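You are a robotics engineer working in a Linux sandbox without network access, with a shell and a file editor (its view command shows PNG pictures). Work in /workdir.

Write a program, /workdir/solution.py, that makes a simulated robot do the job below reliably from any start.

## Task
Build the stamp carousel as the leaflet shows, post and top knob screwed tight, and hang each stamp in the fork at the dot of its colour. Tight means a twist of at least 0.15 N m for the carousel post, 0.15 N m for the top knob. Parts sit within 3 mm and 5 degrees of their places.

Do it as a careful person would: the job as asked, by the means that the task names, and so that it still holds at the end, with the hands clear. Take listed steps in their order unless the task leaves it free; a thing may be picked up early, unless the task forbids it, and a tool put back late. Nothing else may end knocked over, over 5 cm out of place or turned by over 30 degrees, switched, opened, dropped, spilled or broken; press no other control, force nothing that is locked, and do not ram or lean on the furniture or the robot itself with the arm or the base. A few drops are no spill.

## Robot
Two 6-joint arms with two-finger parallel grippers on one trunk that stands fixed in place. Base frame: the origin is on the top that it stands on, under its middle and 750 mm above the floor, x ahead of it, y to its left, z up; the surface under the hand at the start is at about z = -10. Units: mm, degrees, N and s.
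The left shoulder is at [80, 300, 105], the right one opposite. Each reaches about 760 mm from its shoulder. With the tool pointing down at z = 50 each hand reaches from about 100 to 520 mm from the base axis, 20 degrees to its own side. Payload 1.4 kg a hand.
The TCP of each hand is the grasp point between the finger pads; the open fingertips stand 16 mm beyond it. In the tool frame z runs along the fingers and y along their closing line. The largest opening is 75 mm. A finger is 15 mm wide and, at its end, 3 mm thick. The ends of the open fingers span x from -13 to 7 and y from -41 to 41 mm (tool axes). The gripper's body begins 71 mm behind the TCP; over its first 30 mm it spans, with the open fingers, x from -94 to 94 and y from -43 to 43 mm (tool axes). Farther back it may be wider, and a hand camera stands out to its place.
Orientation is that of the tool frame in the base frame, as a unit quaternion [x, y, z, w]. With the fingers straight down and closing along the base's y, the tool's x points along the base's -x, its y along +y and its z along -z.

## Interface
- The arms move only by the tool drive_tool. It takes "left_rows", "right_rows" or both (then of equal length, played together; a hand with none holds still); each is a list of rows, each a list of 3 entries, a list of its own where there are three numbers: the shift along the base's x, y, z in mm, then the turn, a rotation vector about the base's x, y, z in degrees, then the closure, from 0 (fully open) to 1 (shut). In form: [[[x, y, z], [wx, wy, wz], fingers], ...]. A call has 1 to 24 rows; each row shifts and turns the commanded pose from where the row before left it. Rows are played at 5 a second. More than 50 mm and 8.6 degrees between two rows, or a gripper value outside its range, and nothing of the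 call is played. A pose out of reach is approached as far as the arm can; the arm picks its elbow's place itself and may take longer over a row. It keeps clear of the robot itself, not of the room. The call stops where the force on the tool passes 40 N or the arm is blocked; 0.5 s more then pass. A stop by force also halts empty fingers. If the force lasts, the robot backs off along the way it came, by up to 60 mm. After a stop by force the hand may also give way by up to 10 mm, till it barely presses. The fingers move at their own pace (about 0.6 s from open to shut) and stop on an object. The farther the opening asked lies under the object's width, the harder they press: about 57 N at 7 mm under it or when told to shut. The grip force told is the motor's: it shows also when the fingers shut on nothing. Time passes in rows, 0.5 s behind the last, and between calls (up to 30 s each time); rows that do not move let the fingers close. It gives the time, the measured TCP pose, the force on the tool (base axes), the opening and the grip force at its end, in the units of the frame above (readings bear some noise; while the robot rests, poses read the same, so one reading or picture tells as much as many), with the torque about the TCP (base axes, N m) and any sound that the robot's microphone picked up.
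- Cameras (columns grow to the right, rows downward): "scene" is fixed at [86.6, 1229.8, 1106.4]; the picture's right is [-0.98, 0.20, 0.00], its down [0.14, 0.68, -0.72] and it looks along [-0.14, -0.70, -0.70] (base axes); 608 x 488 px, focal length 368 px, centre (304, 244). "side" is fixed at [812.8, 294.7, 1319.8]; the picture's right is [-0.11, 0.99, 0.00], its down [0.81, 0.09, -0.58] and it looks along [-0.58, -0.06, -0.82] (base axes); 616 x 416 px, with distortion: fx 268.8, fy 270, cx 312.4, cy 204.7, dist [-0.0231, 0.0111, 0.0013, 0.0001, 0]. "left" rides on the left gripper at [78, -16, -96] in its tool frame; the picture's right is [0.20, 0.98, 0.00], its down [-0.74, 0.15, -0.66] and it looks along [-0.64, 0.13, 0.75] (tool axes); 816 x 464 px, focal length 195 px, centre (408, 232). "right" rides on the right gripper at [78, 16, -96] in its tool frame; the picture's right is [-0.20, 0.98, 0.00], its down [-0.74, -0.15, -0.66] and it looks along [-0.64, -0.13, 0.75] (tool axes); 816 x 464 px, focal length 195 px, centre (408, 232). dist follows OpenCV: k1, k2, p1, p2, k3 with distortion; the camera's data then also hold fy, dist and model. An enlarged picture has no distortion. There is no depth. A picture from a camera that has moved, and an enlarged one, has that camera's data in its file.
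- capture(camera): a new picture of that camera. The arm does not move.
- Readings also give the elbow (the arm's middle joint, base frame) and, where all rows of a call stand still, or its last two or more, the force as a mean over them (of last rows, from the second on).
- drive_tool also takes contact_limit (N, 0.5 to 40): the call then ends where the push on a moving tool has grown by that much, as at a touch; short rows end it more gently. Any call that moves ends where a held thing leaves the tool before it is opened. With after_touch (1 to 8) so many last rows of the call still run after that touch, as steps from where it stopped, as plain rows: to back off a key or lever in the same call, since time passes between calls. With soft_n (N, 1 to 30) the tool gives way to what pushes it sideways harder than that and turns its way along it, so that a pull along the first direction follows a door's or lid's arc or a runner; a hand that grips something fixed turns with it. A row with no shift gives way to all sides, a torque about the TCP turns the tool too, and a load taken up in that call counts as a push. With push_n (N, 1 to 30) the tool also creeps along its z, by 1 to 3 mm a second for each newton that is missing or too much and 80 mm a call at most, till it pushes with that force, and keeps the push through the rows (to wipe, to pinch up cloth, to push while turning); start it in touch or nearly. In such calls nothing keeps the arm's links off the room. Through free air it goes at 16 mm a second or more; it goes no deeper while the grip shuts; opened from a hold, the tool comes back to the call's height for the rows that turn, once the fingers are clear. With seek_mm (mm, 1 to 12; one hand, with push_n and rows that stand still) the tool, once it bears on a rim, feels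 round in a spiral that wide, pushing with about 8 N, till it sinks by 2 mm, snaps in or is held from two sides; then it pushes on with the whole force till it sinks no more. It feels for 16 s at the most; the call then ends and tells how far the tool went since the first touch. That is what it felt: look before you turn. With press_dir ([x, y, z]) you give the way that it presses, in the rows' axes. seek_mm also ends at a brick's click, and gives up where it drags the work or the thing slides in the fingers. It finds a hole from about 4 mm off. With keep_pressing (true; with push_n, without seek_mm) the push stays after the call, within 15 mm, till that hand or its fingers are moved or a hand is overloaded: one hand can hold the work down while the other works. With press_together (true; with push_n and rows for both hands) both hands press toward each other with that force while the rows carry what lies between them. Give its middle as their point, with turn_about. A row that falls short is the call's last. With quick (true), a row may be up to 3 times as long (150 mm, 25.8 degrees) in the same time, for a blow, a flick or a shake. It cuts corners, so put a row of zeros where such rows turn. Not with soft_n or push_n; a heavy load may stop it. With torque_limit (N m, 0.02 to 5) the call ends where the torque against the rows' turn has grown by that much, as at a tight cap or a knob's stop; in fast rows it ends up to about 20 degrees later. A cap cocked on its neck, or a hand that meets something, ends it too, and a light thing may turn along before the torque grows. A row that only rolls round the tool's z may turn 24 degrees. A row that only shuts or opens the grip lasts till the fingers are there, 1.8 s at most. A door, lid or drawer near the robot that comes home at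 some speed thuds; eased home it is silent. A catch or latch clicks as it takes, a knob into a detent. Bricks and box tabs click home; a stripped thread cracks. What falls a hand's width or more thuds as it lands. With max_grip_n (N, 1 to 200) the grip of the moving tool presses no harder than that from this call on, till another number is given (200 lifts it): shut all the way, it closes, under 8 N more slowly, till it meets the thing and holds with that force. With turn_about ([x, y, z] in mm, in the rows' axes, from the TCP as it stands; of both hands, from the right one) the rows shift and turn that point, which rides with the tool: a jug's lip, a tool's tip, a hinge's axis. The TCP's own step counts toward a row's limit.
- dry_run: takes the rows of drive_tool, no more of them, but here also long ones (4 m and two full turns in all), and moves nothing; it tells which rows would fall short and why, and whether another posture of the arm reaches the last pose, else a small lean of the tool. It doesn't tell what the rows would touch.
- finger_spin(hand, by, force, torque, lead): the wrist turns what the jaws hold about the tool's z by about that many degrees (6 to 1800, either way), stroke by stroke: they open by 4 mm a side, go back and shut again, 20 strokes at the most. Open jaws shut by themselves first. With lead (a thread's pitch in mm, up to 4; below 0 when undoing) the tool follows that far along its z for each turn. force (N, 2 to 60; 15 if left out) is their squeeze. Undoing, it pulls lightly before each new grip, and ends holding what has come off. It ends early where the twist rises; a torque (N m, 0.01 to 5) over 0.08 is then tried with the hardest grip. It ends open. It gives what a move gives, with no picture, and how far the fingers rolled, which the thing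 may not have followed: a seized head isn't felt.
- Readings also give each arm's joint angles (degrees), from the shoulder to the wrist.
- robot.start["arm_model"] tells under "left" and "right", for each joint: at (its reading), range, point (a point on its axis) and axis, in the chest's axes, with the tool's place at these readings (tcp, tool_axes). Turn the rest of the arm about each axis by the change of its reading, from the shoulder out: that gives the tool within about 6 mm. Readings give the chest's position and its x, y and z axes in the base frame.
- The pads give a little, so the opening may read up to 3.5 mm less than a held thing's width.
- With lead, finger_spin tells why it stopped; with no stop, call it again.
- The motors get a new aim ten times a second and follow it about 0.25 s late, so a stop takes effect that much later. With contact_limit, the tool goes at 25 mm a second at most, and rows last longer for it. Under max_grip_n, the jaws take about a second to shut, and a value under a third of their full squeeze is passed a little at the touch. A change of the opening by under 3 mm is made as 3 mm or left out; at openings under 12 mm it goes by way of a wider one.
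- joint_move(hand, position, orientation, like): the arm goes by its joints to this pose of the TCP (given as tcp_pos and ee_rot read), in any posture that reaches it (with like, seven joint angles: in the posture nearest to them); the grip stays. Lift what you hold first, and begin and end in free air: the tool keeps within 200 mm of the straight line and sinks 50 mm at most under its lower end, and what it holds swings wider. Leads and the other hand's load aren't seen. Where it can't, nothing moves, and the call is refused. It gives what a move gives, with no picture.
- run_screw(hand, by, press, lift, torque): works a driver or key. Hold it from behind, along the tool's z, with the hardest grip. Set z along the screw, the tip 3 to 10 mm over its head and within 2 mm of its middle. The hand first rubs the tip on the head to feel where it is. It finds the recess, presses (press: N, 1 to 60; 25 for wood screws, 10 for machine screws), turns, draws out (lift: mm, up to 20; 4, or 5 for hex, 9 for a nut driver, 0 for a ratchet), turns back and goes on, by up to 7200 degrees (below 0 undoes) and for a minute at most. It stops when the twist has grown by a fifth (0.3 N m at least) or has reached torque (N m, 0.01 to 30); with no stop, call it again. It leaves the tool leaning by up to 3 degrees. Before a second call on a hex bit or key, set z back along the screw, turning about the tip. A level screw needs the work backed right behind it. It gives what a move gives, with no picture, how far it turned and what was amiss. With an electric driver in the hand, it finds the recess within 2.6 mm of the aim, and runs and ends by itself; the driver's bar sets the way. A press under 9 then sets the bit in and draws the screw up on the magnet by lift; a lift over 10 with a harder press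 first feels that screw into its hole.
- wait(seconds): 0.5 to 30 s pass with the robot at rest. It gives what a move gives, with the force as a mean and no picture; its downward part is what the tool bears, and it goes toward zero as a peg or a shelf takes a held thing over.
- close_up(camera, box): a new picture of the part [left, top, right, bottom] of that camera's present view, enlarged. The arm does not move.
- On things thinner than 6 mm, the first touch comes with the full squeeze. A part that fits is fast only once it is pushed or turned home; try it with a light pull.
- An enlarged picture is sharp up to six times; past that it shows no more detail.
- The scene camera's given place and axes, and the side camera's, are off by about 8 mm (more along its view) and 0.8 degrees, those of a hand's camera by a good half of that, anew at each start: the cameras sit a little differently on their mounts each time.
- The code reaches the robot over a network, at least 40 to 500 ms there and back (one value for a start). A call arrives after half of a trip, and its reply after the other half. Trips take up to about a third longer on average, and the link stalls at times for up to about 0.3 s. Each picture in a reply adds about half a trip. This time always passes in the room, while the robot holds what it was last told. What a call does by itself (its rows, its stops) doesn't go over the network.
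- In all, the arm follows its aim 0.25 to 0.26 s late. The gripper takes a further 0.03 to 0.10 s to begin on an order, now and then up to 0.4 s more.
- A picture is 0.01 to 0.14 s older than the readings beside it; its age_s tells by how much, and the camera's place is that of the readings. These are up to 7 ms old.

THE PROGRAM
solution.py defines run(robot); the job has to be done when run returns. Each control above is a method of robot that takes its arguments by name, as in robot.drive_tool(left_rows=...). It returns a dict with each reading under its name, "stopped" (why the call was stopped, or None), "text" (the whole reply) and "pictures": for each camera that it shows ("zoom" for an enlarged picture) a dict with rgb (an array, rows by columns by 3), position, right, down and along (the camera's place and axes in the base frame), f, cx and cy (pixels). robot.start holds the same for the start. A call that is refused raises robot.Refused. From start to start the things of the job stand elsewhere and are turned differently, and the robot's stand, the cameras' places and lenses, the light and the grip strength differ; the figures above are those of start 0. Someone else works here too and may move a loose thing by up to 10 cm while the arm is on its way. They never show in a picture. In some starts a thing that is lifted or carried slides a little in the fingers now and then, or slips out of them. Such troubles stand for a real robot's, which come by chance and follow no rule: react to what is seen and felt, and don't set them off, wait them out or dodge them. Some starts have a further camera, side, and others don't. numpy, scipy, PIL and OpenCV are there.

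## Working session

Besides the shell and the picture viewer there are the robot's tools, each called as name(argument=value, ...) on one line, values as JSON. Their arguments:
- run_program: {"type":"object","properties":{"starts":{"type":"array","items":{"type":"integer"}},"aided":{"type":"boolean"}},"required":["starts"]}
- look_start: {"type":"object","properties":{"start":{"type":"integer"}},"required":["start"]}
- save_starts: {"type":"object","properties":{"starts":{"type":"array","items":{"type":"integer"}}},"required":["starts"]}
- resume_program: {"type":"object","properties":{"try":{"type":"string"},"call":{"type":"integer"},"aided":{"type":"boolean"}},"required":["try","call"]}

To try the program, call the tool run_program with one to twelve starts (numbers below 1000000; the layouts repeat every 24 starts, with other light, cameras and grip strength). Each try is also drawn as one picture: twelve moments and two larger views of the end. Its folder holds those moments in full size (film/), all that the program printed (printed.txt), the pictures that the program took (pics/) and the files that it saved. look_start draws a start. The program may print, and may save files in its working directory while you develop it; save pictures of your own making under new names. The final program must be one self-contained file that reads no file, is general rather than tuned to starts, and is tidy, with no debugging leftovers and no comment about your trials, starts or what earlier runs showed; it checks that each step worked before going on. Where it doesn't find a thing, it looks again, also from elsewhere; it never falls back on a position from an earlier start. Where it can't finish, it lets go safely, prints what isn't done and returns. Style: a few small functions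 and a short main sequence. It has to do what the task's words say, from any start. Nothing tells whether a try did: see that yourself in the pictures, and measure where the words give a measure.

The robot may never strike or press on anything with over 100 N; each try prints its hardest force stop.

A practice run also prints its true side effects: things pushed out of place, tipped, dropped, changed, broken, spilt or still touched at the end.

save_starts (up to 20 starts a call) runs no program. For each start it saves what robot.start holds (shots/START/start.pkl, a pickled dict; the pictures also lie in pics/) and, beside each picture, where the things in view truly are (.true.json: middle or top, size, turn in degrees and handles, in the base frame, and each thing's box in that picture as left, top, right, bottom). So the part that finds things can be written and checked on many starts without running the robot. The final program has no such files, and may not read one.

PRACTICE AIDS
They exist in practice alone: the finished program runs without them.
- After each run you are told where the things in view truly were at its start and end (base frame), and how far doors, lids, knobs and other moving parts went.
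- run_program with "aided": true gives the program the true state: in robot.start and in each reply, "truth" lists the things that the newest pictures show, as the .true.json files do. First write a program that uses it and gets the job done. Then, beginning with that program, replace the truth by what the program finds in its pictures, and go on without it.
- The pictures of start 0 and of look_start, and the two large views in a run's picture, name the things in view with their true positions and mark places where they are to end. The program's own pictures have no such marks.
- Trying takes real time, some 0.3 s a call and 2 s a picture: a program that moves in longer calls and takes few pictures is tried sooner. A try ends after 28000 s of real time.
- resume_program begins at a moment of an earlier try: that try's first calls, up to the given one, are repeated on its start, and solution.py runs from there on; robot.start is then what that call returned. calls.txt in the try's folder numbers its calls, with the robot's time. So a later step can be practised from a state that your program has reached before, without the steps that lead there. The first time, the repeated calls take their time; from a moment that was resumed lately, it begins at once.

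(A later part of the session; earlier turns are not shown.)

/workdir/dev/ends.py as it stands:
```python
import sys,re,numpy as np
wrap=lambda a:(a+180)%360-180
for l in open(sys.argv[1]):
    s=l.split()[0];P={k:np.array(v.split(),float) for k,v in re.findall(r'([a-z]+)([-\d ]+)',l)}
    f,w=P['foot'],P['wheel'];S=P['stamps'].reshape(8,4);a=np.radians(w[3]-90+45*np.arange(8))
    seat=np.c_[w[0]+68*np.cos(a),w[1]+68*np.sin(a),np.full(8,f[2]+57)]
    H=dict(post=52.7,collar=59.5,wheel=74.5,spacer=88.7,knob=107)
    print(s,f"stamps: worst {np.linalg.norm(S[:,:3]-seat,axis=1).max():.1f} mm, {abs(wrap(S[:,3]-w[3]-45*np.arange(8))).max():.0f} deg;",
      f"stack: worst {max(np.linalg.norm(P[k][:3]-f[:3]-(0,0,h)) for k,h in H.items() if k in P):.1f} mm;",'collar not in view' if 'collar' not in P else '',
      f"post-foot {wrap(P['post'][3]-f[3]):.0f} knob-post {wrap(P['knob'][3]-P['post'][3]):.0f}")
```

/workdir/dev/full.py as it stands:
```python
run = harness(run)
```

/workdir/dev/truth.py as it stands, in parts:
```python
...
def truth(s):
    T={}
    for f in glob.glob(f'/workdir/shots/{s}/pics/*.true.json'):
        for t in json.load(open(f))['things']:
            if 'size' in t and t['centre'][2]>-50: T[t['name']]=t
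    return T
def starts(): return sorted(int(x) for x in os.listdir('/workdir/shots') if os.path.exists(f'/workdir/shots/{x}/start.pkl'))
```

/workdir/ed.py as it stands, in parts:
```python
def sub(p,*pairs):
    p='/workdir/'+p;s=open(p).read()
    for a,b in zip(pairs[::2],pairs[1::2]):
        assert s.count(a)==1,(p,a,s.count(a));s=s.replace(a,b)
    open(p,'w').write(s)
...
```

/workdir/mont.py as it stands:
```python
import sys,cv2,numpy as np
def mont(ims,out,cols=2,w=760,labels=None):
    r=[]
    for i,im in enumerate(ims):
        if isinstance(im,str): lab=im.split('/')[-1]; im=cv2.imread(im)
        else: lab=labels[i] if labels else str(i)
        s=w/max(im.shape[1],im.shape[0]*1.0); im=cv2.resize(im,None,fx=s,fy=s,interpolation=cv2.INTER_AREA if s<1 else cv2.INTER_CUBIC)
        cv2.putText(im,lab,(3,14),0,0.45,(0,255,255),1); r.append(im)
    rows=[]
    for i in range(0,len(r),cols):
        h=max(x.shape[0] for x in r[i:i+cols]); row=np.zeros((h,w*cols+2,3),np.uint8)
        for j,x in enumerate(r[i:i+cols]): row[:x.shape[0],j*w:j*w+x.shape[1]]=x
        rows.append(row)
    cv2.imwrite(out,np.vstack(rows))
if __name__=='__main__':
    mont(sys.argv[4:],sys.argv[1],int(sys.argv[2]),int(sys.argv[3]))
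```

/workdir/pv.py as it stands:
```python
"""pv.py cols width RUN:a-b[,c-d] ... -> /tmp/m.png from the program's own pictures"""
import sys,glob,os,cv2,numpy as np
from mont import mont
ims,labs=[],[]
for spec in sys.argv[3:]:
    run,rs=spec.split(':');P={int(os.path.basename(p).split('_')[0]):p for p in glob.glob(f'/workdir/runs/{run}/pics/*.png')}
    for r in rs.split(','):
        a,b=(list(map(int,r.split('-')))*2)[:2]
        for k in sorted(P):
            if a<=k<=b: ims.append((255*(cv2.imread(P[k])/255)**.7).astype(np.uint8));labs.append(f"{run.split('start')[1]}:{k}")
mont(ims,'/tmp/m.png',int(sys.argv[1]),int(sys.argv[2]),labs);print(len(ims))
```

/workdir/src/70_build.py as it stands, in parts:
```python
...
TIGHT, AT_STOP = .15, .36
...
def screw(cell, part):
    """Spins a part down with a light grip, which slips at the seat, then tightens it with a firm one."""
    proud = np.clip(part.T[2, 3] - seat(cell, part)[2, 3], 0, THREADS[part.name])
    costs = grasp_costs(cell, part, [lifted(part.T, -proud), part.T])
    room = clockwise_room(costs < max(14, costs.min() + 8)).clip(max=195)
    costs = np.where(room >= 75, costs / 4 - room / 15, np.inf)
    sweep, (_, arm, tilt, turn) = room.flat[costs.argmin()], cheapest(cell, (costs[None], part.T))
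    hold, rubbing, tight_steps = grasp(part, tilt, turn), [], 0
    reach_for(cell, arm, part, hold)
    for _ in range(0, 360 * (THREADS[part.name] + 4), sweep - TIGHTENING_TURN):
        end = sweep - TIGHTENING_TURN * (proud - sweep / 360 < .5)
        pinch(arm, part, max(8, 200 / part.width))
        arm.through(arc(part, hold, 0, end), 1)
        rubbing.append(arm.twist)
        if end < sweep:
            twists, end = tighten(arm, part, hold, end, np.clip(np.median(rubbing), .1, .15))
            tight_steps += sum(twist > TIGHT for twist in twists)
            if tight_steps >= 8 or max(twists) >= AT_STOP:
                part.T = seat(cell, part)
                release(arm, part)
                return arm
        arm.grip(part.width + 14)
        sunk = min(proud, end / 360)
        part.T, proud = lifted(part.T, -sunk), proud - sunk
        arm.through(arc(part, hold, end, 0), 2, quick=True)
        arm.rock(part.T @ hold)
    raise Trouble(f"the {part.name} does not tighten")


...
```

View /tmp/m.png

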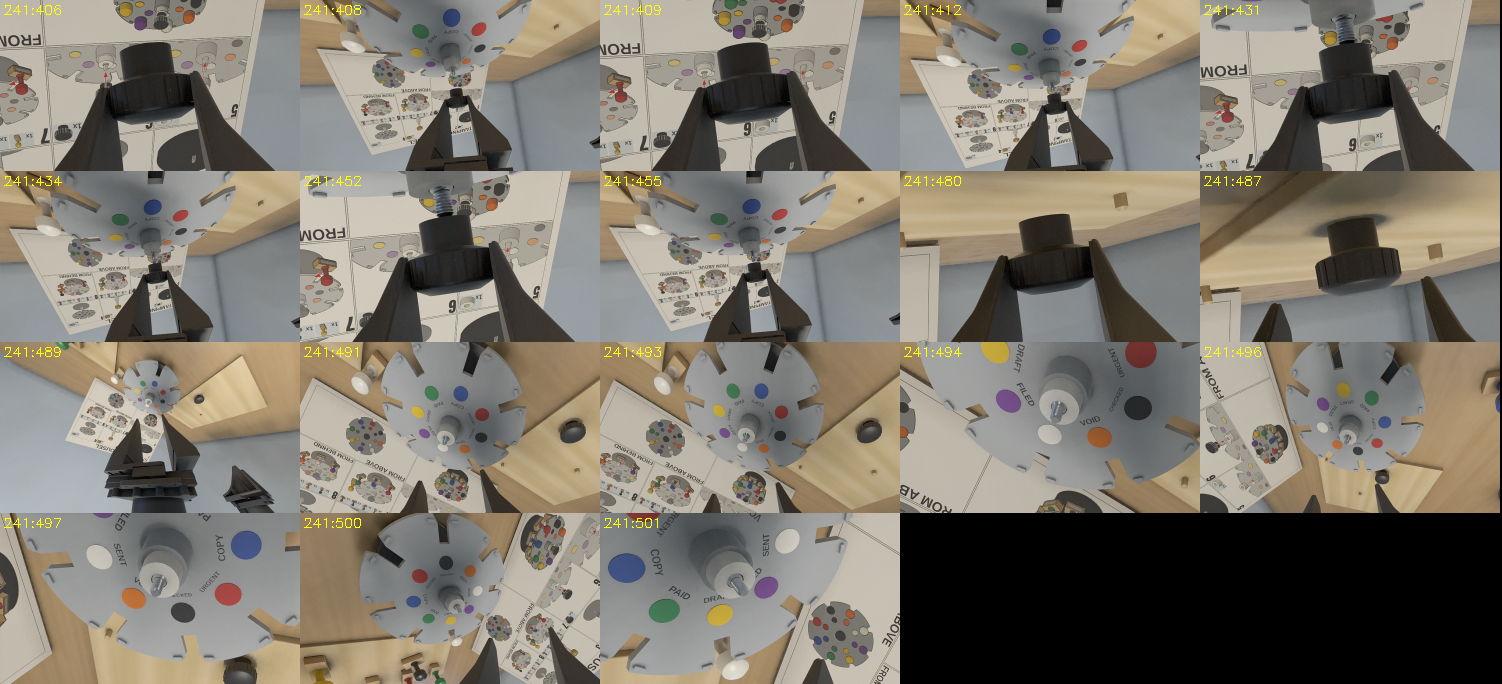

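```bash
cd /workdir && python3 pv.py 5 300 035_start246:705-750,790-830
```

```text
30
```

View /tmp/m.png

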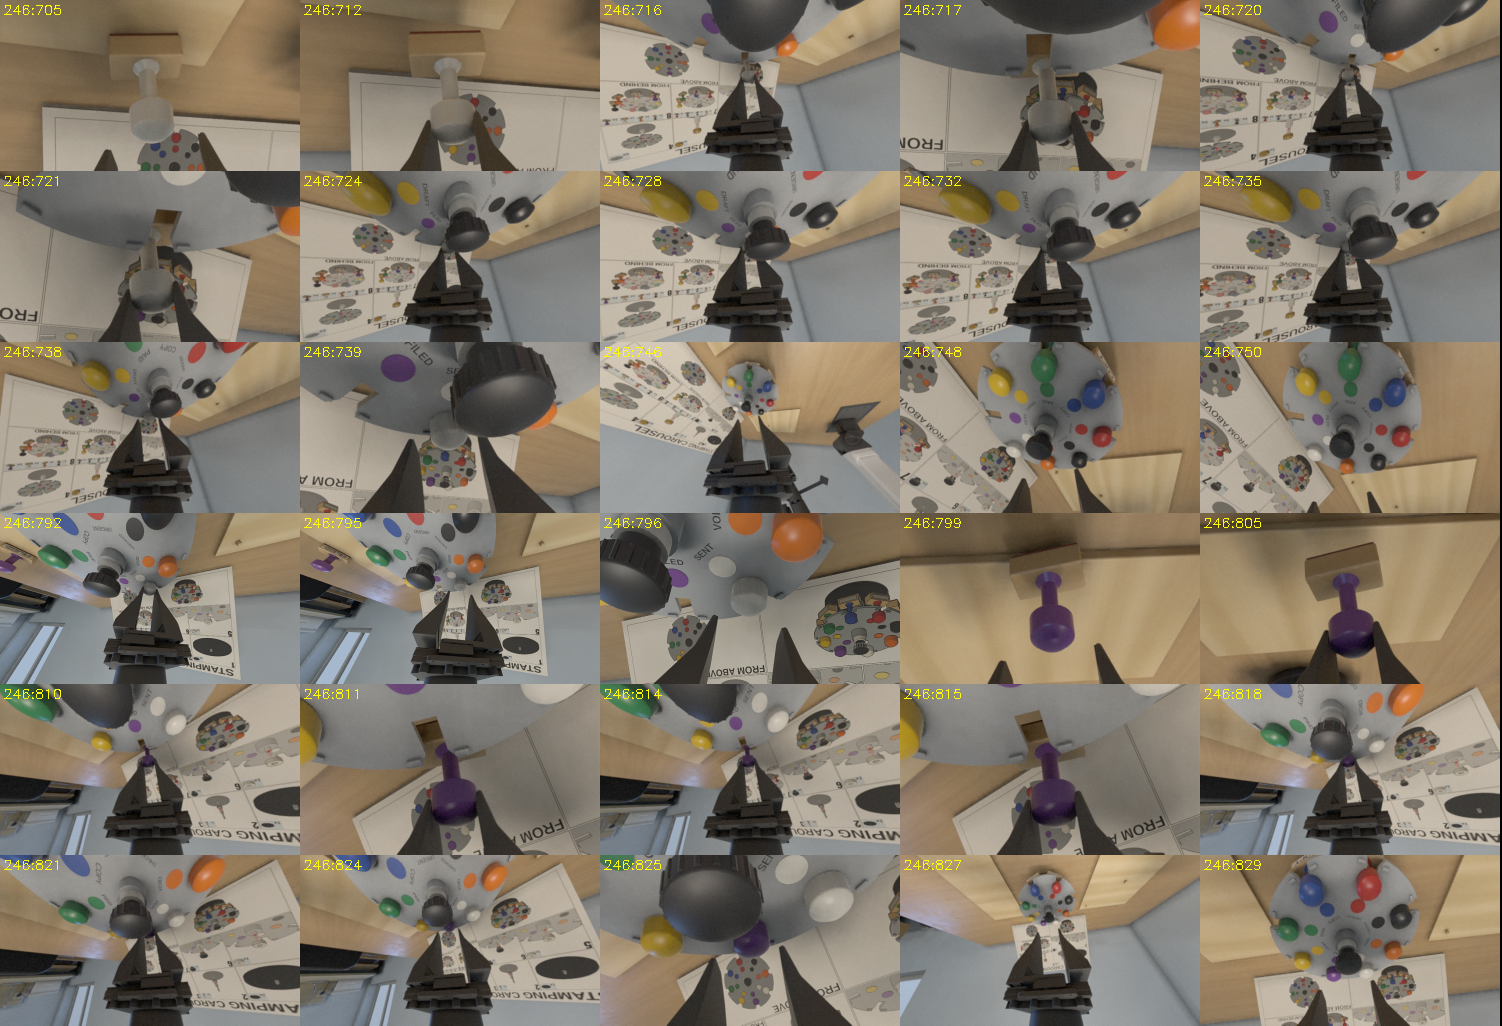

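```bash
cd /workdir && ls runs/035_start244/pics/*.png | sed 's/.*\///; s/.png//' | awk -F_ '$1>395 && $1<510' | tr '\n' ' '; echo; ls runs/035_start247/pics/*.png | sed 's/.*\///; s/.png//' | awk -F_ '$1<290' | tr '\n' ' '; python3 pv.py 5 300 035_start244:404-416,432,484-500 035_start247:208-216,234,270-285
```

```text
398_zoom 411_zoom 414_zoom 417_right 419_zoom 421_zoom 422_zoom 424_zoom 425_zoom 428_zoom 429_zoom 432_left 435_left 438_left 441_right 443_right 445_right 448_left 450_left 453_left 456_right 458_right 460_right 463_left 465_left 467_left 469_left 471_left 474_right 476_right 478_right 480_right 483_right 486_zoom 489_zoom 491_zoom 497_zoom 499_zoom 507_zoom 
000_left 000_right 000_scene 000_side 004_left 005_zoom 006_zoom 010_left 011_zoom 012_zoom 014_left 015_zoom 018_left 020_left 021_zoom 022_zoom 025_left 026_zoom 027_zoom 029_left 030_zoom 033_left 034_zoom 035_zoom 037_left 038_zoom 041_zoom 043_zoom 046_zoom 048_zoom 051_zoom 053_zoom 056_zoom 058_zoom 061_zoom 063_zoom 066_zoom 068_zoom 071_zoom 073_zoom 076_zoom 078_zoom 081_zoom 083_zoom 086_zoom 088_zoom 091_zoom 093_zoom 096_zoom 098_zoom 100_zoom 103_zoom 105_zoom 107_zoom 110_zoom 118_zoom 121_zoom 123_zoom 124_zoom 128_zoom 136_zoom 211_zoom 212_zoom 214_zoom 216_left 218_zoom 220_left 222_zoom 224_zoom 225_zoom 228_zoom 229_zoom 231_zoom 232_zoom 234_left 236_left 238_left 240_left 242_left 245_left 247_left 249_left 252_left 254_left 256_left 258_left 261_left 263_left 265_left 267_left 269_left 271_zoom 273_zoom 275_zoom 282_zoom 284_zoom 287_zoom 288_zoom 18
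```

View /tmp/m.png

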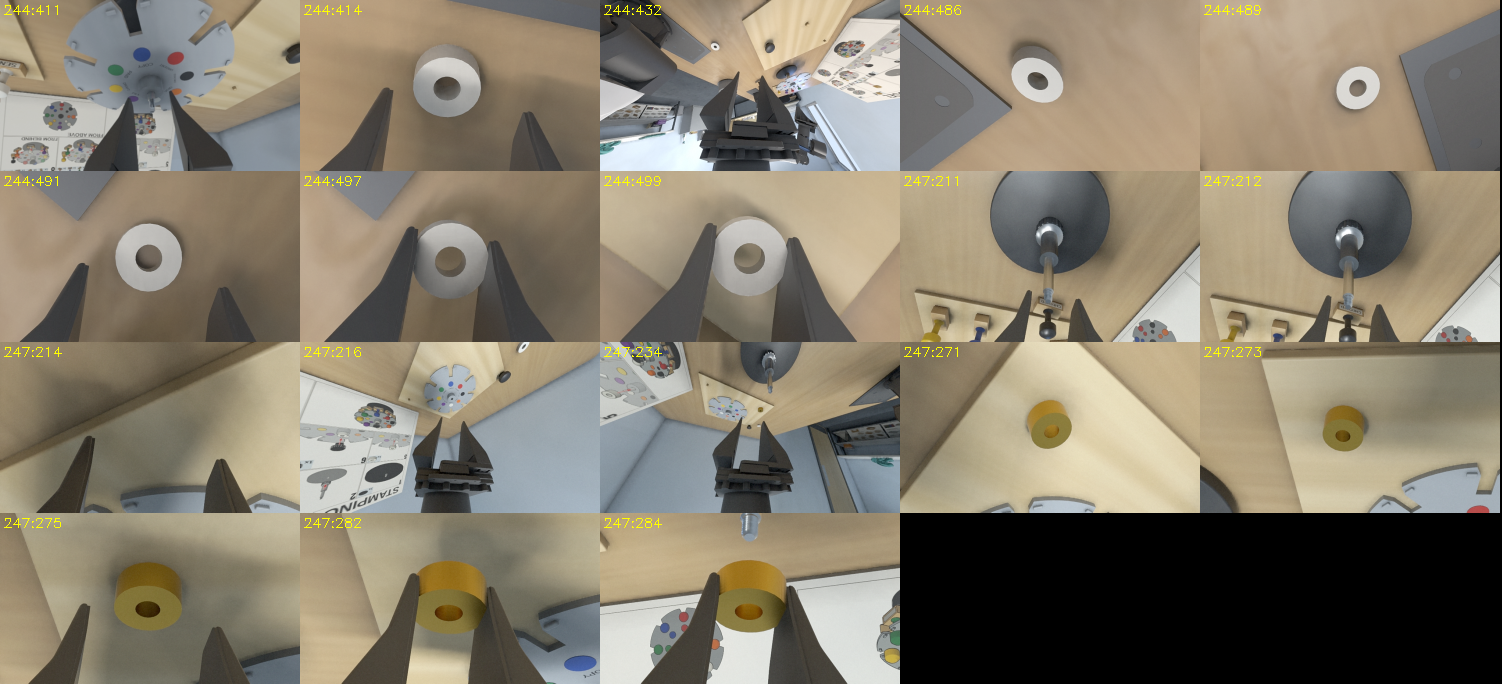

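```bash
cd /workdir/dev && cat truth.py && python3 - <<'E'
import numpy as np
from truth import truth,starts
print(len(starts()), sorted(starts()))
for s in starts():
    T=truth(s)
    d={n:(np.round(t['centre'][:2]).astype(int).tolist(),int(min(np.hypot(t['centre'][0]-60,t['centre'][1]-y) for y in(300,-300))),t.get('tilt')) for n,t in T.items() if 'centre' in t and t['centre'][2]>-50}
    if max(v[1] for n,v in d.items() if 'leaflet' not in n and 'board' not in n and any(k in n for k in('stamp','carousel','knob','spacer','collar')))>660:
        print(s,s%24,'; '.join(f"{n.split()[0] if n.endswith('stamp') else n.split()[-1]} {v[0]} r{v[1]}"+(' lying' if (v[2] or 0)>30 else '') for n,v in d.items()));print()
E
```

```text
import json,glob,os
def truth(s):
    T={}
    for f in glob.glob(f'/workdir/shots/{s}/pics/*.true.json'):
        for t in json.load(open(f))['things']:
            if 'size' in t and t['centre'][2]>-50: T[t['name']]=t
    return T
def starts(): return sorted(int(x) for x in os.listdir('/workdir/shots') if os.path.exists(f'/workdir/shots/{x}/start.pkl'))
77 [0, 1, 2, 3, 4, 5, 6, 7, 8, 9, 11, 12, 13, 14, 15, 16, 17, 18, 19, 20, 21, 22, 23, 24, 25, 26, 27, 28, 29, 30, 31, 32, 33, 35, 36, 37, 38, 39, 41, 42, 43, 44, 45, 46, 47, 48, 49, 50, 51, 52, 53, 54, 55, 56, 57, 59, 60, 67, 71, 73, 74, 76, 77, 78, 91, 95, 97, 98, 100, 101, 102, 115, 119, 121, 122, 124, 125]
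23 23 foot [570, 47] r569; collar [677, 81] r654; red [262, -14] r350; blue [356, 38] r395; green [284, -84] r311; yellow [354, 98] r356; purple [280, 36] r343; white [360, -82] r370; orange [207, 139] r218 lying; black [449, 29] r474; wheel [801, 29] r789; spacer [869, 204] r814 lying; post [702, -68] r682; knob [791, 322] r731; leaflet [562, -235] r506; board [319, 7] r391

26 2 foot [467, -69] r467; collar [577, -69] r566; red [239, -63] r297; blue [310, -7] r385; green [243, -123] r254; yellow [307, 62] r343; purple [165, -47] r273 lying; white [319, -118] r316; orange [183, 165] r182; black [315, -58] r351; wheel [749, -35] r738; spacer [734, 262] r675; post [611, -167] r566 lying; knob [832, 172] r782; leaflet [529, -304] r469; board [275, -30] r345

28 4 foot [569, -47] r568; collar [693, -77] r671; red [292, -76] r322; blue [379, -27] r419; green [290, -130] r286; yellow [382, 33] r418; purple [303, -25] r366; white [375, -147] r350; orange [249, 105] r271; black [453, -48] r466; wheel [812, -108] r776; spacer [905, 148] r858; post [701, -191] r650; knob [814, 8] r808; leaflet [528, -341] r469; board [340, -56] r371

76 4 foot [569, -47] r568; collar [693, -77] r671; red [292, -76] r322; blue [379, -27] r419; green [290, -130] r286; yellow [382, 33] r418; purple [303, -25] r366; white [375, -147] r350; orange [249, 105] r271; black [453, -48] r466; wheel [812, -108] r776; spacer [905, 148] r858; post [701, -191] r650; knob [814, 8] r808; leaflet [528, -341] r469; board [340, -56] r371

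95 23 foot [570, 47] r569; collar [677, 81] r654; red [262, -14] r350; blue [356, 38] r395; green [284, -84] r311; yellow [354, 98] r356; purple [280, 36] r343; white [360, -82] r370; orange [207, 139] r218 lying; black [449, 29] r474; wheel [801, 29] r789; spacer [869, 204] r814 lying; post [702, -68] r682; knob [791, 322] r731; leaflet [562, -235] r506; board [319, 7] r391

119 23 foot [570, 47] r569; collar [677, 81] r654; red [262, -14] r350; blue [356, 38] r395; green [284, -84] r311; yellow [354, 98] r356; purple [280, 36] r343; white [360, -82] r370; orange [207, 139] r218 lying; black [449, 29] r474; wheel [801, 29] r789; spacer [869, 204] r814 lying; post [702, -68] r682; knob [791, 322] r731; leaflet [562, -234] r506; board [319, 7] r391

124 4 foot [569, -47] r568; collar [693, -77] r671; red [292, -76] r322; blue [379, -27] r419; green [290, -130] r286; yellow [382, 33] r418; purple [303, -25] r366; white [375, -147] r350; orange [249, 105] r271; black [453, -48] r466; wheel [812, -108] r776; spacer [905, 148] r858; post [701, -191] r650; knob [814, 8] r808; leaflet [528, -341] r469; board [340, -56] r371
```

```bash
cd /workdir && cp solution.py solution_035_clean.py && python3 - <<'E'
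from ed import *
sub('src/70_build.py',"""            if tight_steps >= 8 or max(twists) >= AT_STOP:
""","""            if tight_steps >= 8 or max(twists) >= AT_STOP:
                print(f"The {part.name} is tightened with {max(twists):.2f} N m.")
""")
E
./mk.sh src/*.py dev/rec.py dev/aid.py dev/full.py
```

```text
(no output)
```

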